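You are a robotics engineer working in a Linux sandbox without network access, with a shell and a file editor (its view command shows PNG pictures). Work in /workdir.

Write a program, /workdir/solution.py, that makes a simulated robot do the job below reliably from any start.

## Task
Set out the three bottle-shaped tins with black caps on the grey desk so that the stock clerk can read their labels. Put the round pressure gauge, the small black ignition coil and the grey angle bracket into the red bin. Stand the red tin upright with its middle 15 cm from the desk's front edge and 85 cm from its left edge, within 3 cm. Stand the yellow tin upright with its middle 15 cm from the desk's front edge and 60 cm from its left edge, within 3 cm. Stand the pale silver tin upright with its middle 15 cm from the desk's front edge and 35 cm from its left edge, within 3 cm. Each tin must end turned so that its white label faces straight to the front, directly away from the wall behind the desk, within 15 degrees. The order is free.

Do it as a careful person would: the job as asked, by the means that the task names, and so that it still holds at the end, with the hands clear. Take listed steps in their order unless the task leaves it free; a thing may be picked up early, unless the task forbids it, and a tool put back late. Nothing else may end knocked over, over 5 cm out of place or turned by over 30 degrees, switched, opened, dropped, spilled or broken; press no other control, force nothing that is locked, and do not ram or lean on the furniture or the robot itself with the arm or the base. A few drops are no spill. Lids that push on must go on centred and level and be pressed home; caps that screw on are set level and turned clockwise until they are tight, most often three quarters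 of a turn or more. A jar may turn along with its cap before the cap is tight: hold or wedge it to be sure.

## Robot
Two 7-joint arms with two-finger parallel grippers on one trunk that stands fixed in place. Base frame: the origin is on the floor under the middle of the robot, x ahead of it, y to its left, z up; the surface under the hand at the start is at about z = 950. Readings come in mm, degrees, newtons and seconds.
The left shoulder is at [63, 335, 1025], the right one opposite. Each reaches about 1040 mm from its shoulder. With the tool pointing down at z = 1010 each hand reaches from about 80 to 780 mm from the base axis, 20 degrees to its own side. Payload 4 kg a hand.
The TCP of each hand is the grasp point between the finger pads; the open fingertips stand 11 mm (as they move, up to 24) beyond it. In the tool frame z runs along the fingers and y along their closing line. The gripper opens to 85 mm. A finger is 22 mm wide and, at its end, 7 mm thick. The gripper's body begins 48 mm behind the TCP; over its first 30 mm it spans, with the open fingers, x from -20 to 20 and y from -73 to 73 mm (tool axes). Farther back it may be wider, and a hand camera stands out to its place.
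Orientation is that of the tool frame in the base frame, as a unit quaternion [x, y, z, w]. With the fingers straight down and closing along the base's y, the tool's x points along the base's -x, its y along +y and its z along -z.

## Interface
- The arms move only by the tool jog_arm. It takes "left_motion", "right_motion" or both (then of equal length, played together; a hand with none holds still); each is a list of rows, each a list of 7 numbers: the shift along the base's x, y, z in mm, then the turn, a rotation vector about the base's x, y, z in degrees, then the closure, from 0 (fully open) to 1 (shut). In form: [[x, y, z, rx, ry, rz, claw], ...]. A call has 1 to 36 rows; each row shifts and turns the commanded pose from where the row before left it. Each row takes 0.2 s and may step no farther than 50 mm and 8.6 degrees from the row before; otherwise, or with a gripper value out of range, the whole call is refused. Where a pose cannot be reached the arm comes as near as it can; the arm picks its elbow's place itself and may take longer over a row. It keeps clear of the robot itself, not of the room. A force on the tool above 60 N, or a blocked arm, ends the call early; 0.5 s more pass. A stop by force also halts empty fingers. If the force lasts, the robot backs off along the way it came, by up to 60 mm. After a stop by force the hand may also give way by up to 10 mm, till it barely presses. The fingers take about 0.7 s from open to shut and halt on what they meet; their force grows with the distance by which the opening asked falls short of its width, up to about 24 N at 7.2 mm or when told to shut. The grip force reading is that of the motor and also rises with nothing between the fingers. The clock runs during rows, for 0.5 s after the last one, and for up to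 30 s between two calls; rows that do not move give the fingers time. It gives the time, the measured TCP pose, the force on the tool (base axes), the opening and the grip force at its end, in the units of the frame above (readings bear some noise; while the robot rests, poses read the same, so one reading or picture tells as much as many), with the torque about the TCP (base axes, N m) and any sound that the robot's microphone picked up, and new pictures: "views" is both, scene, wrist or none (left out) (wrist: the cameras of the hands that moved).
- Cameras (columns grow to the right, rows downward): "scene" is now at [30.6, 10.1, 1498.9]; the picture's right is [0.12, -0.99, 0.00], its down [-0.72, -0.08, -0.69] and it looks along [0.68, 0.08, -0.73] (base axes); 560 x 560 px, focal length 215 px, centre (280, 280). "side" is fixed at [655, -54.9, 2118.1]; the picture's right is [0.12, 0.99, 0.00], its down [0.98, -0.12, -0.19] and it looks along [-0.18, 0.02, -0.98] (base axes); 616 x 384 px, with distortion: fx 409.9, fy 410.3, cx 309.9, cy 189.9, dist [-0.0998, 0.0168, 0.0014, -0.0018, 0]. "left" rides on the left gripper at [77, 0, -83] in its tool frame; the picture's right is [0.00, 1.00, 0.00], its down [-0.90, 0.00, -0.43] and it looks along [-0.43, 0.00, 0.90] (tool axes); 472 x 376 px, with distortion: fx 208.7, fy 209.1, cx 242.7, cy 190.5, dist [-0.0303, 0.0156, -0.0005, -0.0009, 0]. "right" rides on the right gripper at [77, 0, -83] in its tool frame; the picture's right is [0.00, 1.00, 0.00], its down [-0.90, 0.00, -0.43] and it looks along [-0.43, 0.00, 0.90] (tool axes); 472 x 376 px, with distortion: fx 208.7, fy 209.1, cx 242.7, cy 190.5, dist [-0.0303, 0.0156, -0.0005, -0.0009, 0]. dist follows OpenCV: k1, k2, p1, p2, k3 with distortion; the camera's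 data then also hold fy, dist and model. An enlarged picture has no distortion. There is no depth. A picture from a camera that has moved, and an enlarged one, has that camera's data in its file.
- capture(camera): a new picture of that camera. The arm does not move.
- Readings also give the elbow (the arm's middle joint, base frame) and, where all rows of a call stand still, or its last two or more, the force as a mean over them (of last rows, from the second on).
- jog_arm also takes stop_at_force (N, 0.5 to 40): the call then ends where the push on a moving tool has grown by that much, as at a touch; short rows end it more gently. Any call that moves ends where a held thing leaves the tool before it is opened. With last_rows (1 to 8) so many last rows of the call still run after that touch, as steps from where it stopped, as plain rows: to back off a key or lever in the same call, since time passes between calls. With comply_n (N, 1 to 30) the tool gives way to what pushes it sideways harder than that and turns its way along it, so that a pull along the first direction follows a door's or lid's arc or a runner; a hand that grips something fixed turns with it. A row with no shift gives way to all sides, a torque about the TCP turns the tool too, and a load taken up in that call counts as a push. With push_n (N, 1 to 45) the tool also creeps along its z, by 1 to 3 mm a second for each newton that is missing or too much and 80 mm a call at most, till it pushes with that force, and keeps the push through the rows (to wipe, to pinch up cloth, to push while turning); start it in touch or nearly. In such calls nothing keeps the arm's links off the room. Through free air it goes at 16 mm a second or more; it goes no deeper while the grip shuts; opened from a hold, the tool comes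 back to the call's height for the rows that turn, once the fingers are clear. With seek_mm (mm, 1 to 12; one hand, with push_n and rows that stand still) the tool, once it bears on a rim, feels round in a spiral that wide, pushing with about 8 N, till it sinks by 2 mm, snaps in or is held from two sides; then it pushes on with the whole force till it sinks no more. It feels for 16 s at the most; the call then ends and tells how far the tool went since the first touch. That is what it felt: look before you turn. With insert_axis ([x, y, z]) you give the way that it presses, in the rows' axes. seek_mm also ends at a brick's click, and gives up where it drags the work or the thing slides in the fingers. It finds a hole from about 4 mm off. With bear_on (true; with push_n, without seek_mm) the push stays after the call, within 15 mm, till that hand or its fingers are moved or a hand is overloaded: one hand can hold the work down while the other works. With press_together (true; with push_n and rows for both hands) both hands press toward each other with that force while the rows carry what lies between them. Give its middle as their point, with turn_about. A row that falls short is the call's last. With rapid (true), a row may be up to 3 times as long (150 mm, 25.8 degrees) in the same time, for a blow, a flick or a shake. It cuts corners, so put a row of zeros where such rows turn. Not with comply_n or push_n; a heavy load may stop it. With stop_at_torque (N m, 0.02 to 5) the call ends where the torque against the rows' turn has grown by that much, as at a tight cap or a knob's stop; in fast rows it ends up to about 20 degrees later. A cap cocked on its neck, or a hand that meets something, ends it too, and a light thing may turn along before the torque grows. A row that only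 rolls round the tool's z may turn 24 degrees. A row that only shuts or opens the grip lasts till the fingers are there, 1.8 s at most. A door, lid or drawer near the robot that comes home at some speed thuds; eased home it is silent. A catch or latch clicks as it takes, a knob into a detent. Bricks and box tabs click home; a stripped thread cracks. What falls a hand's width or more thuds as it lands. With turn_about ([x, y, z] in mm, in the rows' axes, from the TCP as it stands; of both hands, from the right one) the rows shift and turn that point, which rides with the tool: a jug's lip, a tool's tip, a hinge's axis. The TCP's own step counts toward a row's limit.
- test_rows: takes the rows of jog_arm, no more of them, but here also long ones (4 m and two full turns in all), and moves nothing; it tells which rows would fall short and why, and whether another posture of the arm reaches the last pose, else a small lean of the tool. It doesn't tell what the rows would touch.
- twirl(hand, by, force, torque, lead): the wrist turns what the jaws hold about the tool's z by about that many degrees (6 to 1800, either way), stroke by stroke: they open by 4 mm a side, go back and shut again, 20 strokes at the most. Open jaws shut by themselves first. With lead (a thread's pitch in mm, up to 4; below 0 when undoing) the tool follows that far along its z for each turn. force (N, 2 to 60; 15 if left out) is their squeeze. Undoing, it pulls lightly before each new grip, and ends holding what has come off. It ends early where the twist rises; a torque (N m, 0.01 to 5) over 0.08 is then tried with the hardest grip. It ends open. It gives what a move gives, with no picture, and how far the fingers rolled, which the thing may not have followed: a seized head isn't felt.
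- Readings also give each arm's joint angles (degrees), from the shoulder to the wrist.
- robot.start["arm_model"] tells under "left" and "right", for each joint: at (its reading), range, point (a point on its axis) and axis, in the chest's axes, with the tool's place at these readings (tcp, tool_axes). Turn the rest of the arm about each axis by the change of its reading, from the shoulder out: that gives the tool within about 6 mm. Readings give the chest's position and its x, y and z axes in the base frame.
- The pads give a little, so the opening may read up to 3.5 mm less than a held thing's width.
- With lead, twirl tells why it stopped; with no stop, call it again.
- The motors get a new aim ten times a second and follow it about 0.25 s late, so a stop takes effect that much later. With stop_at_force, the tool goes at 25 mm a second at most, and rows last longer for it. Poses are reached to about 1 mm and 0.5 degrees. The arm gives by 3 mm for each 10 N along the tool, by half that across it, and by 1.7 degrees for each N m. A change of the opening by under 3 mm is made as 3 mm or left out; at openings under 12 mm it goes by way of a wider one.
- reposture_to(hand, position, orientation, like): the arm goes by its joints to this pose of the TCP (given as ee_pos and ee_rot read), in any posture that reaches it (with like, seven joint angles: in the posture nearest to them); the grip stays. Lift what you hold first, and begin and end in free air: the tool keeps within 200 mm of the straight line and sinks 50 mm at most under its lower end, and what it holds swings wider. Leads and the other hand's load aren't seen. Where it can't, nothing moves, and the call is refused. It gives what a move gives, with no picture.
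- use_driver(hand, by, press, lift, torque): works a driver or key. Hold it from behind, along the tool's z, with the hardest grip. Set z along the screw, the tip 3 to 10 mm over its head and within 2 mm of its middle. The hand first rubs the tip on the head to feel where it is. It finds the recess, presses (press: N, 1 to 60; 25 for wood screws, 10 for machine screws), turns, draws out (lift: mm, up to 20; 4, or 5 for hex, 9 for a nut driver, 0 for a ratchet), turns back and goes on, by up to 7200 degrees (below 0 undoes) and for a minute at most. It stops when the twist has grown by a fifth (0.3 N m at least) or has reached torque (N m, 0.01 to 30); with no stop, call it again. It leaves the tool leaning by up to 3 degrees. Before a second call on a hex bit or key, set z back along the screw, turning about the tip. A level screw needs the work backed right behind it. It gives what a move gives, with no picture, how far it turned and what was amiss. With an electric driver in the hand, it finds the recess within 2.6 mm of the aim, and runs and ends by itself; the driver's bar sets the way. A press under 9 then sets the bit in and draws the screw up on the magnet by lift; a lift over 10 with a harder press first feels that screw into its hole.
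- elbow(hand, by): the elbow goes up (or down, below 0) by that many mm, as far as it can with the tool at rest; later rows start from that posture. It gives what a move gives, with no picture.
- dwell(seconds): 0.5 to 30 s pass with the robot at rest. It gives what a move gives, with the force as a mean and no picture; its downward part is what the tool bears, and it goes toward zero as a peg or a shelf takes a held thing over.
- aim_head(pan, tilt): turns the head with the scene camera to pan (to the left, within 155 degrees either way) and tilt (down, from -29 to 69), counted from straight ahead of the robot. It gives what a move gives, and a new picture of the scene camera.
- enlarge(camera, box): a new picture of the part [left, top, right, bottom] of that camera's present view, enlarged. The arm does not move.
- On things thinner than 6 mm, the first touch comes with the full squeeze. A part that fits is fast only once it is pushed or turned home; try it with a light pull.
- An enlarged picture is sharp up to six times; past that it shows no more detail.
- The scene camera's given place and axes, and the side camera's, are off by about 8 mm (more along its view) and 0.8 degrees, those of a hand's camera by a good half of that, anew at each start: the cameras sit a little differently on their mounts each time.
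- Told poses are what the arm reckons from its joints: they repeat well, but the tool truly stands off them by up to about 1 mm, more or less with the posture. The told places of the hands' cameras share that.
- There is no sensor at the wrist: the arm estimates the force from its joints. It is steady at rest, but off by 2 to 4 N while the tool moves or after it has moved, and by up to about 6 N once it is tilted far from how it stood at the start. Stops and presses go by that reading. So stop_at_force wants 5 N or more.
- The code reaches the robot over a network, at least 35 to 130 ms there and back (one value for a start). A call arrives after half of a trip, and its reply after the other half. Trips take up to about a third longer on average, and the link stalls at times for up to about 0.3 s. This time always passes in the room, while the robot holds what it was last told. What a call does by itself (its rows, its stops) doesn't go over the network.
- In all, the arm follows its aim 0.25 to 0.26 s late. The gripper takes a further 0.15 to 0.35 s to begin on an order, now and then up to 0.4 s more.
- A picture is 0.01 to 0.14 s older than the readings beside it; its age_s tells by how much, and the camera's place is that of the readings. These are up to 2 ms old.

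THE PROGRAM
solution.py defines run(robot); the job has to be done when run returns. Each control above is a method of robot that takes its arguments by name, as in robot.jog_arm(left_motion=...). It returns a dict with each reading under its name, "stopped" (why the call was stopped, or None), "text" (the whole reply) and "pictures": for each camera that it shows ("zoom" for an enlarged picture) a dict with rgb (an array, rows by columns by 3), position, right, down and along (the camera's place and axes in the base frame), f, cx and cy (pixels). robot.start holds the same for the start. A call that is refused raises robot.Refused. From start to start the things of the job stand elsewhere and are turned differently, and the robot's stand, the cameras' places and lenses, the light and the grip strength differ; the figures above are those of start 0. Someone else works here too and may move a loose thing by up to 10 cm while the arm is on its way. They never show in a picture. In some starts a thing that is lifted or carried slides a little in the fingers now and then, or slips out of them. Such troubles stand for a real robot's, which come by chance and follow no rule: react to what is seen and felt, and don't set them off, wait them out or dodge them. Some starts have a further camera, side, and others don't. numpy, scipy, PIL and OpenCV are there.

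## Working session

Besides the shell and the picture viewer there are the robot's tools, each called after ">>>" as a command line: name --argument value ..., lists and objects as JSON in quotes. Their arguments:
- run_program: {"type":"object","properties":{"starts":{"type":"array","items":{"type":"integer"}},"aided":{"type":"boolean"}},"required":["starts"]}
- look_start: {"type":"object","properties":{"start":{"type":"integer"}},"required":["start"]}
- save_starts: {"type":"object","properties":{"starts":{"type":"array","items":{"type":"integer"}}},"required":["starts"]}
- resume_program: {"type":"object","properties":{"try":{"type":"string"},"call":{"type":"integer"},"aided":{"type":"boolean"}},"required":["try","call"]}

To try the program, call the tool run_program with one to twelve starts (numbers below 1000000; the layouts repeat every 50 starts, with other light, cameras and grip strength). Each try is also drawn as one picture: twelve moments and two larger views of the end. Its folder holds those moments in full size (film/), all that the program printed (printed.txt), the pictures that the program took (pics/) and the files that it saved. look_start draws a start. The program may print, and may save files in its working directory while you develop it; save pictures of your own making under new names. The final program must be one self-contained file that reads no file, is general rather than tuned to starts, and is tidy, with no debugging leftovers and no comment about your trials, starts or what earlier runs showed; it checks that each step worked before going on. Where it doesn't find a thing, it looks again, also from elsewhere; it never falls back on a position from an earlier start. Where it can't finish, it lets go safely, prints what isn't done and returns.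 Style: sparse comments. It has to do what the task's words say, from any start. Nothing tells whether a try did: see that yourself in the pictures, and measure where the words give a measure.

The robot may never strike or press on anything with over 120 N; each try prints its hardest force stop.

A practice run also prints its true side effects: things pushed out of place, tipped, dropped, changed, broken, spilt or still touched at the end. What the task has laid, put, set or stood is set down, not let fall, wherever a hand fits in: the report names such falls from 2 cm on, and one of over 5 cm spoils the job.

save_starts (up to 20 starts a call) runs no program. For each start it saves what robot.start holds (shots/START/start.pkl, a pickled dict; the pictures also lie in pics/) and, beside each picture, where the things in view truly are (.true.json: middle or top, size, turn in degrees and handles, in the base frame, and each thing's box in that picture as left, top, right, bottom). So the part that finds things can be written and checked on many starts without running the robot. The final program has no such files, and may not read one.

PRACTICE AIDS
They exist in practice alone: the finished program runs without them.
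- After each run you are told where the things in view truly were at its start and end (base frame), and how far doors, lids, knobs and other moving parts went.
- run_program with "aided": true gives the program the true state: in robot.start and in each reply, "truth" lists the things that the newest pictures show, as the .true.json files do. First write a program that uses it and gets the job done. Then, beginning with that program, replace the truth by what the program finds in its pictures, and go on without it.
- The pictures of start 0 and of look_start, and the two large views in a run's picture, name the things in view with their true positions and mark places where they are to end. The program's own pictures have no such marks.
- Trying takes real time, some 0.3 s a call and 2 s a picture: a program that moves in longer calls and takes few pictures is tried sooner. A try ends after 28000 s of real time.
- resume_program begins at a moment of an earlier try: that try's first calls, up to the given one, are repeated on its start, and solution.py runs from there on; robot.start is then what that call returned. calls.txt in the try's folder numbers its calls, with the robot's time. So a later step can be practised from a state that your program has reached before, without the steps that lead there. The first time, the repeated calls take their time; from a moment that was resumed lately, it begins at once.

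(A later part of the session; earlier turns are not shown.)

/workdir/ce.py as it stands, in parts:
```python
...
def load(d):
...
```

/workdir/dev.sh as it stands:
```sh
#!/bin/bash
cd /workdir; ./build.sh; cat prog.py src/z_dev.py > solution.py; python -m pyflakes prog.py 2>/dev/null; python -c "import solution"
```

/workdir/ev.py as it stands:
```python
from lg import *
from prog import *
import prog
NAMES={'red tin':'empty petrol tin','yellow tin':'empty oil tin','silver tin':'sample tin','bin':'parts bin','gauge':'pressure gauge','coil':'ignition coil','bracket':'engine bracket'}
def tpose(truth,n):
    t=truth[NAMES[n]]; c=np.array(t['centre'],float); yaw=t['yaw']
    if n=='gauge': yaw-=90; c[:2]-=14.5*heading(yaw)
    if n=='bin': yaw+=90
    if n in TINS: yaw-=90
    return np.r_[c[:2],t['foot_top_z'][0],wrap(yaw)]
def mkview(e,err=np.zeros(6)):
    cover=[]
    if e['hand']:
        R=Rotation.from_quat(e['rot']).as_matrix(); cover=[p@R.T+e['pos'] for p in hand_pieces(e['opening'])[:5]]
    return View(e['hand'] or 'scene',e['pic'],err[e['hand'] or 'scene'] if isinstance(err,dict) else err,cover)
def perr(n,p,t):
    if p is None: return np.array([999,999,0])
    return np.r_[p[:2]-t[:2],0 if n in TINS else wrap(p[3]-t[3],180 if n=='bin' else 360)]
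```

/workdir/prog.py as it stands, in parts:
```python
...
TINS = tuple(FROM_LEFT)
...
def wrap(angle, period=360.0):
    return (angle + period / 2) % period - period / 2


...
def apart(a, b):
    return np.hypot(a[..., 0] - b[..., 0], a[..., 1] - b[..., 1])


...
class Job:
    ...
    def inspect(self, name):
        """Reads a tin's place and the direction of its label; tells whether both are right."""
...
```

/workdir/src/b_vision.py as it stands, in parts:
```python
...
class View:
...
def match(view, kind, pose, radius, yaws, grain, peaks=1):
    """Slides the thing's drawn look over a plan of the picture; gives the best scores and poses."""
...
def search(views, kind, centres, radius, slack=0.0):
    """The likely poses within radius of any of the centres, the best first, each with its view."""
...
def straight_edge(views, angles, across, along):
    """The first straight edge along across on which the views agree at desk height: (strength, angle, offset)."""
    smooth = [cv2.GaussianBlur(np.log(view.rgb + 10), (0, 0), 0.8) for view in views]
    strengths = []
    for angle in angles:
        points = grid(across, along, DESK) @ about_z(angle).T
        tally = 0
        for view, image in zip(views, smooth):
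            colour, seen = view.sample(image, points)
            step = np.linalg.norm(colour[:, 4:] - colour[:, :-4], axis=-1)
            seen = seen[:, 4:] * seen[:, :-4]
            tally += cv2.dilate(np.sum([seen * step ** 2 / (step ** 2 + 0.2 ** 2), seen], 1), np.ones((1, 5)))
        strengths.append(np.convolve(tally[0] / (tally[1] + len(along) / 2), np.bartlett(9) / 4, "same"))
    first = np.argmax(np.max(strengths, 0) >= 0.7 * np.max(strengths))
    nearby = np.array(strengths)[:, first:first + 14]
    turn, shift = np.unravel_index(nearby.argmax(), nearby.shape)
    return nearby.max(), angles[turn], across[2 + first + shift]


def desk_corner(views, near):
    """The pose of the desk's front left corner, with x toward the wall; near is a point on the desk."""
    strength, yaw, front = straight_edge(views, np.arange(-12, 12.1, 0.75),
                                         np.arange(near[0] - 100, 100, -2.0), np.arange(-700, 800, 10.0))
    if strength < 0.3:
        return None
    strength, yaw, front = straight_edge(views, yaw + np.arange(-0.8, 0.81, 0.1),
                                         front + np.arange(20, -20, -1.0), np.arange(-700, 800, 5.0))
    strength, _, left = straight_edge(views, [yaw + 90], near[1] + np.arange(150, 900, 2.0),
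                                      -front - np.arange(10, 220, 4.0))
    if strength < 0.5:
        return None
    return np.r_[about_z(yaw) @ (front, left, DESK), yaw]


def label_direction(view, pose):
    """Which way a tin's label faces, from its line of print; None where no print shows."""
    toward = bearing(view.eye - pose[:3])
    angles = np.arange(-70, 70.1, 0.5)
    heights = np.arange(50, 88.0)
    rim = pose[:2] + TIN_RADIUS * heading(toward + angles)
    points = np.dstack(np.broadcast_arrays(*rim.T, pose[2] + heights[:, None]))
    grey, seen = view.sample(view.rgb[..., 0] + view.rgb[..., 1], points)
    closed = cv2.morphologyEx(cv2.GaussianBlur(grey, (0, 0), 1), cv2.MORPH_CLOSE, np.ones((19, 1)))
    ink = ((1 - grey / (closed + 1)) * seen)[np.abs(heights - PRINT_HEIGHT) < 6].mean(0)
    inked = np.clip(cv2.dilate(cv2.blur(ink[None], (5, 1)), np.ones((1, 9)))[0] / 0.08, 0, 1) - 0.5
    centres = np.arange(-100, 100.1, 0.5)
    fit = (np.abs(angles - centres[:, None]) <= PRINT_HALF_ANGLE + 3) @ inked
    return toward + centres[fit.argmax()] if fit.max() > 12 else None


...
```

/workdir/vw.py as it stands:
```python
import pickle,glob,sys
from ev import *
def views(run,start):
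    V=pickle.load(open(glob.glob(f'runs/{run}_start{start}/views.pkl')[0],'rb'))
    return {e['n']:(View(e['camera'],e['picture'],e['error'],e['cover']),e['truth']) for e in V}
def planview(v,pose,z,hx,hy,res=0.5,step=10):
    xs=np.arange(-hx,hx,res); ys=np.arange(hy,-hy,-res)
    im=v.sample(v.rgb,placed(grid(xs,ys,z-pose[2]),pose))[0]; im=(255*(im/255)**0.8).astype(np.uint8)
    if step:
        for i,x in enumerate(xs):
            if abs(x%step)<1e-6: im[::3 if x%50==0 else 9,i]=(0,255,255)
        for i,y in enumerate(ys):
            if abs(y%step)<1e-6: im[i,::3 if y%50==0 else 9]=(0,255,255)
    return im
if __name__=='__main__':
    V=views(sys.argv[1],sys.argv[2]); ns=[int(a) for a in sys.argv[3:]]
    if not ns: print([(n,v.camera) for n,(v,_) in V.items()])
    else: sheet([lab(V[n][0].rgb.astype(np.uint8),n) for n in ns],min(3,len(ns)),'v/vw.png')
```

```bash
cd /workdir; sed -i 's/np.max(strengths, 0) >= 0.7 \*/np.max(strengths, 0) >= 0.6 */; s/    if strength < 0.5:/    if strength < 0.45:/' src/b_vision.py; ./build.sh; python ce3.py | head -5
cat > mg.py <<'E'
import re,glob,numpy as np,collections
np.set_printoptions(precision=2,suppress=True,linewidth=200)
S=collections.defaultdict(list)
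for f in sorted(glob.glob('runs/01[3-9]_start*/printed.txt')+glob.glob('runs/0[2-9]*_start*/printed.txt')):
    if '014' in f or '015' in f: continue
    t=open(f).read()
    names=re.findall(r'^   (red tin|yellow tin|silver tin|bin|gauge|coil|bracket) \[(.*?)\] (?:ERR \[(.*?)\])?',t,re.M)
    if len(names)<7: print(f,'survey lacks',{'red tin','yellow tin','silver tin','bin','gauge','coil','bracket'}-{n[0] for n in names})
    for n,p,e in names:
        if e:
            e=np.array(e.split(),float)
            if np.hypot(*e[:2])>6 or abs(e[3])>12: print(f,'survey',n,e)
    for m in re.finditer(r'^spot#(\d+) (.*?) (left|right|scene) (True|False) \[(.*?)\](?: \[(.*?)\] (?:ERR \[(.*?)\])?)?',t,re.M):
        k,n,cam,ok,sc,p,e=m.groups(); sc=[float(v) for v in sc.split(',') if v]
        cam='scene' if cam=='scene' else 'hand'
        if ok=='False': print(f[5:-12],k,n,cam,'MISS',sc); continue
        if e:
            e=np.array(e.split(),float)
            if np.hypot(*e[:2])>12 or abs(e[3])>15: print(f[5:-12],k,n,cam,'OFF',sc,e); continue
        z=float(p.split()[2])
        S[n,cam,z>951].append(sc[0])
for k,v in sorted(S.items()): print(k,len(v),np.percentile(v,(0,1,5,50)))
E
python mg.py
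```

```text
s F L dF dL yaw | Fstr Fin Fout | Lstr Lin Lout
[  1.   250.   650.    -3.63  -8.96  -0.45   0.53   0.11   0.23   0.64   0.05   0.21]
[ 47.4  294.17 714.17   2.2   -3.56  -0.1    0.66   0.16   0.33   0.75   0.1    0.45]
[104.   350.   750.     6.64   1.57   0.35   0.73   0.23   0.42   0.82   0.24   0.63]
in/true front 0.35922215219939524 true/out front 1.4829135541100622 in/true left 0.334637823844333 true/out left 1.0546918025202197
runs/013_start27/printed.txt survey bin [ 0.5 -7.1  0.   0. ]
013_start27 49 bin scene OFF [0.7, 0.7] [  1.  -12.3   0.   -1.3]
runs/016_start53/printed.txt survey coil [ 11.4  -0.2   0.  179.6]
016_start55 81 coil hand OFF [0.67] [ -8.3   5.9   0.  178. ]
016_start55 90 coil hand OFF [0.71] [ -10.9    3.5    0.  -177.5]
016_start55 101 coil hand OFF [0.71] [ -10.8    3.5    0.  -178.2]
runs/016_start57/printed.txt survey coil [-3.1 -6.1  0.   0.4]
016_start59 77 coil hand OFF [0.68] [  -5.8  -10.3    0.  -177.3]
016_start9 47 gauge hand MISS [0.43, 0.43]
runs/017_start61/printed.txt survey coil [  10.2   -7.     0.  -179.5]
017_start65 46 gauge hand MISS [0.54, 0.54]
017_start66 127 bin scene MISS []
017_start66 137 bin hand MISS [0.48]
017_start66 139 bin hand MISS []
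017_start66 146 gauge hand MISS [0.4, 0.4]
017_start66 146 coil hand MISS []
017_start66 146 bracket hand MISS [0.48, 0.48]
017_start66 148 gauge hand MISS [0.48, 0.44]
017_start66 150 gauge hand MISS [0.48, 0.38]
017_start66 154 coil hand MISS [0.41, 0.37]
017_start66 156 coil hand MISS [0.44, 0.39]
017_start66 167 bracket hand MISS [0.46, 0.44]
017_start67 44 gauge hand MISS [0.48, 0.45]
017_start71 49 gauge hand MISS [0.59, 0.59]
runs/018_start61/printed.txt survey coil [  10.4   -6.7    0.  -179.5]
018_start61 47 gauge hand MISS [0.46, 0.46]
018_start62 48 bin scene MISS [0.52, 0.52]
018_start66 51 bin scene MISS [0.58, 0.58]
018_start7 50 bin scene MISS [0.59, 0.59]
018_start7 117 bin scene MISS [0.45, 0.45]
019_start100 50 bin scene MISS [0.57, 0.57]
019_start100 116 bin scene MISS [0.42, 0.42]
019_start101 58 bin scene MISS [0.45, 0.45]
019_start102 48 bin scene MISS [0.56, 0.56]
019_start102 116 bin scene MISS [0.49, 0.49]
runs/019_start103/printed.txt survey coil [  9.8   0.5   0.  179. ]
019_start103 85 bin scene MISS [0.57, 0.57]
019_start74 86 bin scene MISS [0.51, 0.51]
019_start74 173 bin scene MISS [0.56, 0.56]
019_start75 58 bin scene MISS [0.59, 0.59]
019_start76 50 bin scene MISS [0.58, 0.58]
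019_start76 80 coil hand OFF [0.72, 0.71] [  -9.    -9.3    0.  -179.9]
019_start76 117 bin scene MISS [0.57, 0.57]
019_start77 50 bin scene MISS [0.44, 0.44]
019_start77 80 coil hand OFF [0.63, 0.63] [  1.3 -11.5   0.  179.6]
019_start77 84 bin scene MISS [0.62, 0.58]
019_start77 117 bin scene MISS [0.52, 0.52]
runs/019_start78/printed.txt survey bin [ 6.  -3.7  0.   0. ]
019_start78 48 bin scene MISS [0.5, 0.5]
019_start78 84 bin scene MISS [0.59, 0.59]
('bin', 'hand', False) 241 [0.67 0.68 0.7  0.75]
('bin', 'scene', False) 122 [0.59 0.6  0.61 0.76]
('bracket', 'hand', False) 151 [0.71 0.71 0.73 0.88]
('bracket', 'hand', True) 96 [0.83 0.84 0.84 0.9 ]
('coil', 'hand', False) 166 [0.62 0.63 0.65 0.74]
('coil', 'hand', True) 136 [0.7  0.7  0.71 0.74]
('gauge', 'hand', False) 191 [0.6  0.62 0.65 0.83]
('gauge', 'hand', True) 193 [0.69 0.78 0.81 0.87]
('red tin', 'hand', False) 225 [0.64 0.65 0.75 0.93]
('red tin', 'scene', False) 193 [0.64 0.64 0.65 0.79]
('silver tin', 'hand', False) 157 [0.56 0.6  0.65 0.84]
('silver tin', 'scene', False) 157 [0.67 0.69 0.89 0.93]
('yellow tin', 'hand', False) 164 [0.71 0.79 0.82 0.88]
('yellow tin', 'scene', False) 160 [0.81 0.82 0.82 0.88]
```

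```bash
cd /workdir; cat > lm.py <<'E'
from vw import *
import re,os,inspect
src=inspect.getsource(prog.label_direction).replace("return toward + centres[fit.argmax()] if fit.max() > 12 else None","return toward, toward + centres[fit.argmax()], fit.max()")
ns=dict(vars(prog)); exec(src,ns); ld=ns['label_direction']
rows=[]
for d in sorted(glob.glob('runs/01[3679]_start*')+glob.glob('runs/0[2-9]*_start*')):
    if not os.path.exists(d+'/views.pkl'): continue
    L=open(d+'/printed.txt').read().splitlines(); V={e['n']:e for e in pickle.load(open(d+'/views.pkl','rb'))}
    for a,b in zip(L,L[1:]):
        if b.startswith('INSPECT'):
            m=re.match(r'spot#(\d+) (.*?) scene True \[.*?\] \[(.*?)\]',a); e=V[int(m[1])]
            v=View(e['camera'],e['picture'],e['error'],e['cover']); pose=np.array(m[3].split(),float)
            t=tpose(e['truth'],m[2])[3]; tw,lb,f=ld(v,pose)
            rows.append((d[5:],int(m[1]),m[2],wrap(t-tw),wrap(lb-t),f,apart(pose,np.array([pose[0],pose[1]]))))
for n in TINS:
    R=[r for r in rows if r[2]==n]; a=np.array([r[3:6] for r in R])
    print(n,len(R))
    for lo,hi in ((0,20),(20,45),(45,70),(70,90),(90,110),(110,181)):
        k=(abs(a[:,0])>=lo)&(abs(a[:,0])<hi)
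        if k.any():
            ok=k&(a[:,2]>12)
            print('  off-axis %d-%d n=%d fit %.0f..%.0f'%(lo,hi,k.sum(),a[k,2].min(),a[k,2].max()),'err of accepted',np.round(np.percentile(a[ok,1],(0,50,100)),1) if ok.any() else '')
E
python lm.py
```

```text
red tin 191
  off-axis 0-20 n=52 fit 65..69 err of accepted [-7.  -2.5  0. ]
  off-axis 20-45 n=67 fit 61..69 err of accepted [-6.3 -2.3  4.6]
  off-axis 45-70 n=18 fit 34..59 err of accepted [-6.2  2.3  5.6]
  off-axis 70-90 n=6 fit 14..25 err of accepted [-8.6 -5.   5. ]
  off-axis 90-110 n=6 fit -2..9 err of accepted 
  off-axis 110-181 n=42 fit -4..-0 err of accepted 
yellow tin 160
  off-axis 0-20 n=71 fit 64..67 err of accepted [-2.2 -1.1  1.1]
  off-axis 20-45 n=37 fit 59..68 err of accepted [-2.6 -1.1  1.7]
  off-axis 45-70 n=9 fit 34..46 err of accepted [-3.  -2.2  2.5]
  off-axis 70-90 n=15 fit 15..32 err of accepted [-5.3 -1.3  3.4]
  off-axis 90-110 n=6 fit -3..11 err of accepted 
  off-axis 110-181 n=22 fit -4..-1 err of accepted 
silver tin 157
  off-axis 0-20 n=11 fit 64..66 err of accepted [-1.6 -0.1  1. ]
  off-axis 20-45 n=78 fit 59..68 err of accepted [-3.  -1.8  2.4]
  off-axis 45-70 n=18 fit 33..58 err of accepted [-3.1 -1.6  2. ]
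  off-axis 70-90 n=18 fit 12..30 err of accepted [-3.3 -2.4  3. ]
  off-axis 90-110 n=10 fit -4..12 err of accepted [-1.9 -1.9 -1.9]
  off-axis 110-181 n=22 fit -5..3 err of accepted 
```

```bash
cd /workdir; ./dev.sh; cat > fin.py <<'E'
import sys,glob,re,pickle,numpy as np
for d in sorted(glob.glob(f'runs/{sys.argv[1]}_start*'),key=lambda d:int(d.split('start')[1])):
    t=open(d+'/printed.txt').read(); c=re.search(r'SURVEY corner \[(.*?)\]',t)
    if not c: print(d,'no corner'); continue
    c=np.array(c[1].split(),float); F,L=np.round(c[:2]/50)*50
    T=pickle.load(open(d+'/views.pkl','rb'))[-1]['truth']; o=[]
    for n,off in (('empty petrol tin',850),('empty oil tin',600),('sample tin',350)):
        p=T[n]['centre']; o.append('%.0fmm/%+.0f'%(np.hypot(p[0]-F-150,p[1]-L+off),T[n]['yaw']+90))
    print(d.split('start')[1],'corner %d %d (%+.0f %+.0f)'%(F,L,c[0]-F,c[1]-L),*o)
E
python fin.py 019
```

```text
73 corner 300 700 (+5 -6) 8mm/+3 5mm/-2 7mm/+3
74 corner 250 700 (+4 -9) 10mm/+5 9mm/+2 9mm/+0
75 corner 350 750 (+5 -1) 1mm/+2 3mm/-4 7mm/-2
76 corner 300 700 (+3 -5) 5mm/+0 4mm/+3 8mm/-2
77 corner 300 700 (+2 -2) 4mm/+3 3mm/-1 2mm/-2
78 corner 300 700 (+4 -2) 4mm/+1 3mm/+0 5mm/+2
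79 corner 300 750 (+3 -3) 4mm/+5 5mm/-3 5mm/-1
100 corner 300 800 (-0 -17) 17mm/+2 18mm/-3 17mm/+2
101 corner 250 700 (+5 -4) 10mm/-4 4mm/+2 5mm/+2
102 corner 300 750 (+5 -4) 5mm/-3 7mm/+1 7mm/-1
103 corner 300 700 (-0 -4) 6mm/+5 3mm/+2 2mm/+3
104 corner 250 750 (+2 -4) 5mm/+1 2mm/+0 4mm/+0
```

>>> run_program --starts '[100,105,106,107,108,109,110,111,112,113,114,115]' --aided true

```text
start 100: the program ran to its end; ended at 466 s after 240 calls; force stops 0; side effects: none; picture: runs/020_start100/film.png
truly, at the start (base frame, mm): pressure gauge middle [397.0, -253.0, 963.0], turned 125.0 degrees; parts bin middle [682.0, -380.0, 980.0], turned 0.0 degrees; ignition coil middle [400.0, -396.0, 966.0], turned -12.0 degrees; engine bracket middle [362.0, -71.0, 965.0], turned 180.0 degrees; empty petrol tin middle [648.0, -108.0, 1036.0], turned 85.0 degrees; empty oil tin middle [637.0, 71.0, 1036.0], turned 8.0 degrees; sample tin middle [641.0, 243.0, 1036.0], turned 123.0 degrees; empty oil tin cap middle [637.0, 71.0, 1116.0], turned 8.0 degrees; sample tin cap middle [641.0, 243.0, 1116.0], turned 123.0 degrees; empty petrol tin cap middle [648.0, -108.0, 1116.0], turned 85.0 degrees; end cover middle [534.0, -533.0, 962.0], turned -114.0 degrees
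truly, at the end (base frame, mm): pressure gauge middle [698.0, -372.0, 967.0], turned 120.0 degrees; parts bin middle [682.0, -380.0, 980.0], turned 0.0 degrees; ignition coil middle [683.0, -291.0, 970.0], turned -91.0 degrees; engine bracket middle [670.0, -470.0, 969.0], turned 30.0 degrees; empty petrol tin middle [452.0, -157.0, 1036.0], turned -86.0 degrees; grey desk top [650.0, -110.0, 950.0], turned -90.0 degrees; empty oil tin middle [452.0, 94.0, 1036.0], turned -92.0 degrees; sample tin middle [452.0, 343.0, 1036.0], turned -86.0 degrees; sample tin cap middle [452.0, 343.0, 1116.0], turned -86.0 degrees; end cover middle [534.0, -533.0, 962.0], turned -114.0 degrees; seal box middle [462.0, -695.0, 980.0], turned -71.0 degrees; empty petrol tin cap middle [452.0, -157.0, 1116.0], turned -86.0 degrees; empty oil tin cap middle [452.0, 94.0, 1116.0], turned -92.0 degrees

start 105: the program ran to its end; ended at 406 s after 216 calls; force stops 0; side effects: none; picture: runs/020_start105/film.png
truly, at the start (base frame, mm): pressure gauge middle [412.0, -119.0, 963.0], turned 173.0 degrees; parts bin middle [620.0, -303.0, 980.0], turned 0.0 degrees; ignition coil middle [432.0, -326.0, 966.0], turned 71.0 degrees; engine bracket middle [393.0, 154.0, 965.0], turned -68.0 degrees; empty petrol tin middle [589.0, 2.0, 1036.0], turned 135.0 degrees; grey desk top [650.0, -110.0, 950.0], turned -90.0 degrees; empty oil tin middle [567.0, 185.0, 1036.0], turned -103.0 degrees; sample tin middle [596.0, 321.0, 1036.0], turned -147.0 degrees; empty oil tin cap middle [567.0, 185.0, 1116.0], turned -103.0 degrees; empty petrol tin cap middle [589.0, 2.0, 1116.0], turned 135.0 degrees; sample tin cap middle [596.0, 321.0, 1116.0], turned -147.0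 degrees; end cover middle [472.0, -456.0, 962.0], turned -114.0 degrees; seal box middle [401.0, -618.0, 980.0], turned -71.0 degrees
truly, at the end (base frame, mm): pressure gauge middle [611.0, -296.0, 967.0], turned -113.0 degrees; parts bin middle [620.0, -303.0, 980.0], turned 0.0 degrees; ignition coil middle [622.0, -213.0, 970.0], turned 91.0 degrees; engine bracket middle [635.0, -376.0, 969.0], turned -149.0 degrees; empty petrol tin middle [451.0, -154.0, 1036.0], turned -85.0 degrees; grey desk top [650.0, -110.0, 950.0], turned -90.0 degrees; empty oil tin middle [451.0, 95.0, 1036.0], turned -91.0 degrees; sample tin middle [453.0, 346.0, 1036.0], turned -88.0 degrees; sample tin cap middle [453.0, 346.0, 1116.0], turned -88.0 degrees; seal box middle [401.0, -618.0, 980.0], turned -71.0 degrees; end cover middle [472.0, -456.0, 962.0], turned -114.0 degrees; empty petrol tin cap middle [451.0, -154.0, 1116.0], turned -85.0 degrees; pliers middle [607.0, -650.0, 958.0], turned -91.0 degrees; empty oil tin cap middle [451.0, 95.0, 1116.0], turned -91.0 degrees

start 106: the program ran to its end; ended at 948 s after 492 calls; force stops 0; side effects: none; picture: runs/020_start106/film.png
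truly, at the start (base frame, mm): pressure gauge middle [411.0, 7.0, 963.0], turned 163.0 degrees; parts bin middle [620.0, -280.0, 980.0], turned 0.0 degrees; ignition coil middle [346.0, -354.0, 966.0], turned -49.0 degrees; engine bracket middle [469.0, 165.0, 965.0], turned -109.0 degrees; empty petrol tin middle [629.0, 14.0, 1036.0], turned 32.0 degrees; grey desk top [650.0, -60.0, 950.0], turned -90.0 degrees; empty oil tin middle [618.0, 155.0, 1036.0], turned 4.0 degrees; sample tin middle [569.0, 310.0, 1036.0], turned -70.0 degrees; sample tin cap middle [569.0, 310.0, 1116.0], turned -70.0 degrees; empty oil tin cap middle [618.0, 155.0, 1116.0], turned 4.0 degrees; empty petrol tin cap middle [629.0, 14.0, 1116.0], turned 32.0 degrees; end cover middle [472.0, -433.0, 962.0], turned -114.0 degrees
truly, at the end (base frame, mm): pressure gauge middle [611.0, -253.0, 967.0], turned -118.0 degrees; parts bin middle [620.0, -280.0, 980.0], turned 0.0 degrees; ignition coil middle [621.0, -188.0, 970.0], turned 120.0 degrees; engine bracket middle [624.0, -352.0, 969.0], turned 120.0 degrees; empty petrol tin middle [449.0, -106.0, 1036.0], turned -83.0 degrees; grey desk top [650.0, -60.0, 950.0], turned -90.0 degrees; empty oil tin middle [450.0, 145.0, 1036.0], turned -92.0 degrees; sample tin middle [450.0, 394.0, 1036.0], turned -89.0 degrees; sample tin cap middle [450.0, 394.0, 1116.0], turned -89.0 degrees; seal box middle [401.0, -594.0, 980.0], turned -71.0 degrees; end cover middle [472.0, -433.0, 962.0], turned -114.0 degrees; empty oil tin cap middle [450.0, 145.0, 1116.0], turned -92.0 degrees; empty petrol tin cap middle [449.0, -106.0, 1116.0], turned -83.0 degrees; pliers middle [607.0, -627.0, 958.0], turned -91.0 degrees

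start 107: the program ran to its end; ended at 454 s after 237 calls; force stops 0; side effects: none; picture: runs/020_start107/film.png
truly, at the start (base frame, mm): pressure gauge middle [348.0, -144.0, 963.0], turned 103.0 degrees; parts bin middle [645.0, -380.0, 980.0], turned 0.0 degrees; ignition coil middle [344.0, -538.0, 966.0], turned -43.0 degrees; engine bracket middle [450.0, 137.0, 965.0], turned 175.0 degrees; empty petrol tin middle [599.0, -108.0, 1036.0], turned 47.0 degrees; empty oil tin middle [617.0, 38.0, 1036.0], turned -16.0 degrees; sample tin middle [622.0, 209.0, 1036.0], turned 22.0 degrees; empty oil tin cap middle [617.0, 38.0, 1116.0], turned -16.0 degrees; sample tin cap middle [622.0, 209.0, 1116.0], turned 22.0 degrees; empty petrol tin cap middle [599.0, -108.0, 1116.0], turned 47.0 degrees
truly, at the end (base frame, mm): pressure gauge middle [659.0, -387.0, 967.0], turned 63.0 degrees; parts bin middle [645.0, -380.0, 980.0], turned 0.0 degrees; ignition coil middle [645.0, -287.0, 970.0], turned -90.0 degrees; engine bracket middle [667.0, -466.0, 969.0], turned -180.0 degrees; empty petrol tin middle [451.0, -158.0, 1036.0], turned -88.0 degrees; grey desk top [650.0, -110.0, 950.0], turned -90.0 degrees; empty oil tin middle [451.0, 93.0, 1036.0], turned -92.0 degrees; sample tin middle [452.0, 342.0, 1036.0], turned -93.0 degrees; sample tin cap middle [452.0, 342.0, 1116.0], turned -93.0 degrees; end cover middle [497.0, -533.0, 962.0], turned -114.0 degrees; seal box middle [426.0, -695.0, 980.0], turned -71.0 degrees; empty petrol tin cap middle [451.0, -158.0, 1116.0], turned -88.0 degrees; empty oil tin cap middle [451.0, 93.0, 1116.0], turned -92.0 degrees

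start 108: the program ran to its end; ended at 476 s after 240 calls; force stops 0; side effects: none; picture: runs/020_start108/film.png
truly, at the start (base frame, mm): pressure gauge middle [481.0, -240.0, 963.0], turned -154.0 degrees; parts bin middle [638.0, -380.0, 980.0], turned 0.0 degrees; ignition coil middle [323.0, -518.0, 966.0], turned 25.0 degrees; engine bracket middle [476.0, -96.0, 965.0], turned -104.0 degrees; empty petrol tin middle [604.0, -101.0, 1036.0], turned 42.0 degrees; empty oil tin middle [557.0, 58.0, 1036.0], turned 107.0 degrees; sample tin middle [560.0, 292.0, 1036.0], turned -164.0 degrees; empty oil tin cap middle [557.0, 58.0, 1116.0], turned 107.0 degrees; empty petrol tin cap middle [604.0, -101.0, 1116.0], turned 42.0 degrees; sample tin cap middle [560.0, 292.0, 1116.0], turned -164.0 degrees; end cover middle [490.0, -533.0, 962.0], turned -114.0 degrees
truly, at the end (base frame, mm): pressure gauge middle [646.0, -378.0, 967.0], turned 86.0 degrees; parts bin middle [638.0, -380.0, 980.0], turned 0.0 degrees; ignition coil middle [639.0, -285.0, 970.0], turned -91.0 degrees; engine bracket middle [662.0, -465.0, 969.0], turned 180.0 degrees; empty petrol tin middle [401.0, -156.0, 1036.0], turned -88.0 degrees; grey desk top [600.0, -110.0, 950.0], turned -90.0 degrees; empty oil tin middle [401.0, 94.0, 1036.0], turned -93.0 degrees; sample tin middle [403.0, 345.0, 1036.0], turned -90.0 degrees; sample tin cap middle [403.0, 345.0, 1116.0], turned -90.0 degrees; end cover middle [490.0, -533.0, 962.0], turned -114.0 degrees; seal box middle [418.0, -695.0, 980.0], turned -71.0 degrees; empty petrol tin cap middle [401.0, -156.0, 1116.0], turned -88.0 degrees; empty oil tin cap middle [401.0, 94.0, 1116.0], turned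 -93.0 degrees

start 109: the program ran to its end; ended at 504 s after 271 calls; force stops 0; side effects: none; picture: runs/020_start109/film.png
truly, at the start (base frame, mm): pressure gauge middle [397.0, -180.0, 963.0], turned -104.0 degrees; parts bin middle [551.0, -350.0, 980.0], turned 87.0 degrees; ignition coil middle [357.0, -509.0, 966.0], turned 149.0 degrees; engine bracket middle [487.0, -36.0, 965.0], turned 73.0 degrees; empty petrol tin middle [645.0, -86.0, 1036.0], turned -168.0 degrees; grey desk top [600.0, -110.0, 950.0], turned -90.0 degrees; empty oil tin middle [645.0, 58.0, 1036.0], turned -101.0 degrees; sample tin middle [607.0, 221.0, 1036.0], turned 159.0 degrees; sample tin cap middle [607.0, 221.0, 1116.0], turned 159.0 degrees; empty oil tin cap middle [645.0, 58.0, 1116.0], turned -101.0 degrees; empty petrol tin cap middle [645.0, -86.0, 1116.0], turned -168.0 degrees; end cover middle [512.0, -533.0, 962.0], turned -114.0 degrees
truly, at the end (base frame, mm): pressure gauge middle [545.0, -347.0, 967.0], turned -134.0 degrees; parts bin middle [551.0, -350.0, 980.0], turned 87.0 degrees; ignition coil middle [641.0, -355.0, 970.0], turned -34.0 degrees; engine bracket middle [464.0, -366.0, 969.0], turned 87.0 degrees; empty petrol tin middle [399.0, -148.0, 1036.0], turned -95.0 degrees; grey desk top [600.0, -110.0, 950.0], turned -90.0 degrees; empty oil tin middle [398.0, 101.0, 1036.0], turned -89.0 degrees; sample tin middle [399.0, 353.0, 1036.0], turned -91.0 degrees; sample tin cap middle [399.0, 353.0, 1116.0], turned -91.0 degrees; end cover middle [512.0, -533.0, 962.0], turned -114.0 degrees; seal box middle [441.0, -695.0, 980.0], turned -71.0 degrees; empty petrol tin cap middle [399.0, -148.0, 1116.0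], turned -95.0 degrees; empty oil tin cap middle [398.0, 101.0, 1116.0], turned -89.0 degrees

start 110: the program ran to its end; ended at 519 s after 266 calls; force stops 0; side effects: none; picture: runs/020_start110/film.png
truly, at the start (base frame, mm): pressure gauge middle [345.0, -68.0, 963.0], turned -129.0 degrees; parts bin middle [570.0, -247.0, 980.0], turned 0.0 degrees; ignition coil middle [296.0, -280.0, 966.0], turned 127.0 degrees; engine bracket middle [388.0, 91.0, 965.0], turned -157.0 degrees; empty petrol tin middle [594.0, 61.0, 1036.0], turned 57.0 degrees; grey desk top [600.0, -60.0, 950.0], turned -90.0 degrees; empty oil tin middle [550.0, 213.0, 1036.0], turned -10.0 degrees; sample tin middle [556.0, 386.0, 1036.0], turned -167.0 degrees; empty oil tin cap middle [550.0, 213.0, 1116.0], turned -10.0 degrees; empty petrol tin cap middle [594.0, 61.0, 1116.0], turned 57.0 degrees; end cover middle [422.0, -400.0, 962.0], turned -114.0 degrees; sample tin cap middle [556.0, 386.0, 1116.0], turned -167.0 degrees; silencer middle [785.0, -97.0, 977.0], turned -83.0 degrees; seal box middle [771.0, -299.0, 980.0], turned -93.0 degrees; seal box middle [351.0, -562.0, 980.0], turned -71.0 degrees; seal box middle [763.0, 74.0, 980.0], turned -104.0 degrees
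truly, at the end (base frame, mm): pressure gauge middle [583.0, -236.0, 967.0], turned 121.0 degrees; parts bin middle [570.0, -247.0, 980.0], turned 0.0 degrees; ignition coil middle [572.0, -156.0, 970.0], turned 92.0 degrees; engine bracket middle [582.0, -320.0, 969.0], turned 150.0 degrees; empty petrol tin middle [401.0, -102.0, 1036.0], turned -87.0 degrees; grey desk top [600.0, -60.0, 950.0], turned -90.0 degrees; empty oil tin middle [403.0, 149.0, 1036.0], turned -92.0 degrees; sample tin middle [403.0, 400.0, 1036.0], turned -91.0 degrees; sample tin cap middle [403.0, 400.0, 1116.0], turned -91.0 degrees; seal box middle [351.0, -562.0, 980.0], turned -71.0 degrees; end cover middle [422.0, -400.0, 962.0], turned -114.0 degrees; empty oil tin cap middle [403.0, 149.0, 1116.0], turned -92.0 degrees; pliers middle [557.0, -594.0, 958.0], turned -91.0 degrees; empty petrol tin cap middle [401.0, -102.0, 1116.0], turned -87.0 degrees; rucksack middle [703.0, 631.0, 1169.0], turned -80.0 degrees

start 111: the program ran to its end; ended at 549 s after 294 calls; force stops 0; side effects: none; picture: runs/020_start111/film.png
truly, at the start (base frame, mm): pressure gauge middle [388.0, -230.0, 963.0], turned -45.0 degrees; parts bin middle [624.0, -380.0, 980.0], turned 0.0 degrees; ignition coil middle [294.0, -422.0, 966.0], turned -106.0 degrees; engine bracket middle [364.0, -101.0, 965.0], turned 46.0 degrees; empty petrol tin middle [593.0, -73.0, 1036.0], turned 138.0 degrees; grey desk top [600.0, -110.0, 950.0], turned -90.0 degrees; empty oil tin middle [628.0, 84.0, 1036.0], turned 94.0 degrees; sample tin middle [596.0, 220.0, 1036.0], turned 35.0 degrees; empty oil tin cap middle [628.0, 84.0, 1116.0], turned 94.0 degrees; sample tin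 cap middle [596.0, 220.0, 1116.0], turned 35.0 degrees; empty petrol tin cap middle [593.0, -73.0, 1116.0], turned 138.0 degrees; end cover middle [476.0, -533.0, 962.0], turned -114.0 degrees
truly, at the end (base frame, mm): pressure gauge middle [634.0, -375.0, 967.0], turned 58.0 degrees; parts bin middle [624.0, -380.0, 980.0], turned 0.0 degrees; ignition coil middle [627.0, -287.0, 970.0], turned -90.0 degrees; engine bracket middle [603.0, -465.0, 969.0], turned 0.0 degrees; empty petrol tin middle [401.0, -156.0, 1036.0], turned -94.0 degrees; grey desk top [600.0, -110.0, 950.0], turned -90.0 degrees; empty oil tin middle [400.0, 96.0, 1036.0], turned -88.0 degrees; sample tin middle [401.0, 346.0, 1036.0], turned -91.0 degrees; sample tin cap middle [401.0, 346.0, 1116.0], turned -91.0 degrees; end cover middle [476.0, -533.0, 962.0], turned -114.0 degrees; seal box middle [405.0, -695.0, 980.0], turned -71.0 degrees; empty petrol tin cap middle [401.0, -156.0, 1116.0], turned -94.0 degrees; empty oil tin cap middle [400.0, 96.0, 1116.0], turned -88.0 degrees; pliers middle [611.0, -727.0, 958.0], turned -91.0 degrees; rucksack middle [757.0, 498.0, 1169.0], turned -80.0 degrees

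start 112: the program ran to its end; ended at 356 s after 184 calls; force stops 0; side effects: none; picture: runs/020_start112/film.png
truly, at the start (base frame, mm): pressure gauge middle [334.0, -300.0, 963.0], turned 157.0 degrees; parts bin middle [533.0, -430.0, 980.0], turned 0.0 degrees; ignition coil middle [320.0, -427.0, 966.0], turned -32.0 degrees; engine bracket middle [388.0, -18.0, 965.0], turned 92.0 degrees; empty petrol tin middle [499.0, -157.0, 1036.0], turned -26.0 degrees; grey desk top [600.0, -160.0, 950.0], turned -90.0 degrees; empty oil tin middle [507.0, 53.0, 1036.0], turned -143.0 degrees; sample tin middle [508.0, 212.0, 1036.0], turned -70.0 degrees; empty oil tin cap middle [507.0, 53.0, 1116.0], turned -143.0 degrees; sample tin cap middle [508.0, 212.0, 1116.0], turned -70.0 degrees; empty petrol tin cap middle [499.0, -157.0, 1116.0], turned -26.0 degrees; pump body middle [721.0, 115.0, 1035.0], turned -97.0 degrees; end cover middle [385.0, -583.0, 962.0], turned -114.0 degrees; seal box middle [726.0, -109.0, 980.0], turned -104.0 degrees; silencer middle [748.0, -280.0, 977.0], turned -83.0 degrees
truly, at the end (base frame, mm): pressure gauge middle [522.0, -434.0, 967.0], turned -59.0 degrees; parts bin middle [533.0, -430.0, 980.0], turned 0.0 degrees; ignition coil middle [533.0, -337.0, 970.0], turned -90.0 degrees; engine bracket middle [524.0, -518.0, 969.0], turned 30.0 degrees; empty petrol tin middle [402.0, -206.0, 1036.0], turned -85.0 degrees; grey desk top [600.0, -160.0, 950.0], turned -90.0 degrees; empty oil tin middle [399.0, 44.0, 1036.0], turned -88.0 degrees; sample tin middle [403.0, 292.0, 1036.0], turned -89.0 degrees; sample tin cap middle [403.0, 292.0, 1116.0], turned -89.0 degrees; end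 cover middle [385.0, -583.0, 962.0], turned -114.0 degrees; empty petrol tin cap middle [402.0, -206.0, 1116.0], turned -85.0 degrees; seal box middle [314.0, -745.0, 980.0], turned -71.0 degrees; rucksack middle [666.0, 448.0, 1169.0], turned -80.0 degrees; pliers middle [520.0, -777.0, 958.0], turned -91.0 degrees; empty oil tin cap middle [399.0, 44.0, 1116.0], turned -88.0 degrees

start 113: the program ran to its end; ended at 428 s after 223 calls; force stops 0; side effects: none; picture: runs/020_start113/film.png
truly, at the start (base frame, mm): pressure gauge middle [409.0, -187.0, 963.0], turned 97.0 degrees; parts bin middle [670.0, -372.0, 980.0], turned 0.0 degrees; ignition coil middle [399.0, -316.0, 966.0], turned -97.0 degrees; engine bracket middle [427.0, 65.0, 965.0], turned 103.0 degrees; empty petrol tin middle [580.0, -99.0, 1036.0], turned -142.0 degrees; grey desk top [700.0, -160.0, 950.0], turned -90.0 degrees; empty oil tin middle [625.0, 58.0, 1036.0], turned 11.0 degrees; sample tin middle [594.0, 245.0, 1036.0], turned -118.0 degrees; empty oil tin cap middle [625.0, 58.0, 1116.0], turned 11.0 degrees; empty petrol tin cap middle [580.0, -99.0, 1116.0], turned -142.0 degrees; sample tin cap middle [594.0, 245.0, 1116.0], turned -118.0 degrees
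truly, at the end (base frame, mm): pressure gauge middle [655.0, -374.0, 967.0], turned -60.0 degrees; parts bin middle [670.0, -372.0, 980.0], turned 0.0 degrees; ignition coil middle [671.0, -278.0, 970.0], turned 90.0 degrees; engine bracket middle [683.0, -463.0, 969.0], turned 150.0 degrees; empty petrol tin middle [501.0, -206.0, 1036.0], turned -87.0 degrees; grey desk top [700.0, -160.0, 950.0], turned -90.0 degrees; empty oil tin middle [501.0, 42.0, 1036.0], turned -92.0 degrees; sample tin middle [503.0, 292.0, 1036.0], turned -87.0 degrees; sample tin cap middle [503.0, 292.0, 1116.0], turned -87.0 degrees; end cover middle [522.0, -525.0, 962.0], turned -114.0 degrees; empty petrol tin cap middle [501.0, -206.0, 1116.0], turned -87.0 degrees; seal box middle [451.0, -687.0, 980.0], turned -71.0 degrees

start 114: the program ran to its end; ended at 489 s after 254 calls; force stops 0; side effects: none; picture: runs/020_start114/film.png
truly, at the start (base frame, mm): pressure gauge middle [571.0, -351.0, 963.0], turned 107.0 degrees; parts bin middle [722.0, -330.0, 980.0], turned 0.0 degrees; ignition coil middle [397.0, -359.0, 966.0], turned 6.0 degrees; engine bracket middle [500.0, -123.0, 965.0], turned -179.0 degrees; empty petrol tin middle [703.0, -93.0, 1036.0], turned 34.0 degrees; grey desk top [700.0, -60.0, 950.0], turned -90.0 degrees; empty oil tin middle [680.0, 104.0, 1036.0], turned -59.0 degrees; sample tin middle [671.0, 235.0, 1036.0], turned 180.0 degrees; seal box middle [503.0, -645.0, 980.0], turned -71.0 degrees; empty oil tin cap middle [680.0, 104.0, 1116.0], turned -59.0 degrees; sample tin cap middle [671.0, 235.0, 1116.0], turned 180.0 degrees; empty petrol tin cap middle [703.0, -93.0, 1116.0], turned 34.0 degrees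; end cover middle [574.0, -483.0, 962.0], turned -114.0 degrees
truly, at the end (base frame, mm): pressure gauge middle [715.0, -322.0, 967.0], turned -119.0 degrees; parts bin middle [722.0, -330.0, 980.0], turned 0.0 degrees; ignition coil middle [725.0, -239.0, 970.0], turned -89.0 degrees; engine bracket middle [716.0, -419.0, 969.0], turned 1.0 degrees; empty petrol tin middle [499.0, -105.0, 1036.0], turned -82.0 degrees; grey desk top [700.0, -60.0, 950.0], turned -90.0 degrees; empty oil tin middle [501.0, 145.0, 1036.0], turned -90.0 degrees; sample tin middle [500.0, 396.0, 1036.0], turned -91.0 degrees; sample tin cap middle [500.0, 396.0, 1116.0], turned -91.0 degrees; seal box middle [503.0, -645.0, 980.0], turned -71.0 degrees; end cover middle [574.0, -483.0, 962.0], turned -114.0 degrees; empty oil tin cap middle [501.0, 145.0, 1116.0], turned -90.0 degrees; empty petrol tin cap middle [499.0, -105.0, 1116.0], turned -82.0 degrees

start 115: the program ran to its end; ended at 430 s after 225 calls; force stops 0; side effects: none; picture: runs/020_start115/film.png
truly, at the start (base frame, mm): pressure gauge middle [401.0, -282.0, 963.0], turned -56.0 degrees; parts bin middle [670.0, -294.0, 980.0], turned 0.0 degrees; ignition coil middle [396.0, -402.0, 966.0], turned 115.0 degrees; engine bracket middle [403.0, 76.0, 965.0], turned 64.0 degrees; empty petrol tin middle [641.0, -42.0, 1036.0], turned -63.0 degrees; grey desk top [700.0, -60.0, 950.0], turned -90.0 degrees; empty oil tin middle [656.0, 107.0, 1036.0], turned -111.0 degrees; sample tin middle [596.0, 321.0, 1036.0], turned -43.0 degrees; sample tin cap middle [596.0, 321.0, 1116.0], turned -43.0 degrees; empty oil tin cap middle [656.0, 107.0, 1116.0], turned -111.0 degrees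; empty petrol tin cap middle [641.0, -42.0, 1116.0], turned -63.0 degrees; end cover middle [522.0, -447.0, 962.0], turned -114.0 degrees; seal box middle [451.0, -609.0, 980.0], turned -71.0 degrees
truly, at the end (base frame, mm): pressure gauge middle [681.0, -295.0, 967.0], turned 63.0 degrees; parts bin middle [670.0, -294.0, 980.0], turned 0.0 degrees; ignition coil middle [673.0, -198.0, 970.0], turned 90.0 degrees; engine bracket middle [648.0, -362.0, 969.0], turned 0.0 degrees; empty petrol tin middle [497.0, -104.0, 1036.0], turned -85.0 degrees; grey desk top [700.0, -60.0, 950.0], turned -90.0 degrees; empty oil tin middle [501.0, 148.0, 1036.0], turned -88.0 degrees; sample tin middle [501.0, 400.0, 1036.0], turned -90.0 degrees; sample tin cap middle [501.0, 400.0, 1116.0], turned -90.0 degrees; seal box middle [451.0, -609.0, 980.0], turned -71.0 degrees; end cover middle [522.0, -447.0, 962.0], turned -114.0 degrees; empty oil tin cap middle [501.0, 148.0, 1116.0], turned -88.0 degrees; empty petrol tin cap middle [497.0, -104.0, 1116.0], turned -85.0 degrees; pliers middle [657.0, -641.0, 958.0], turned -91.0 degrees
```

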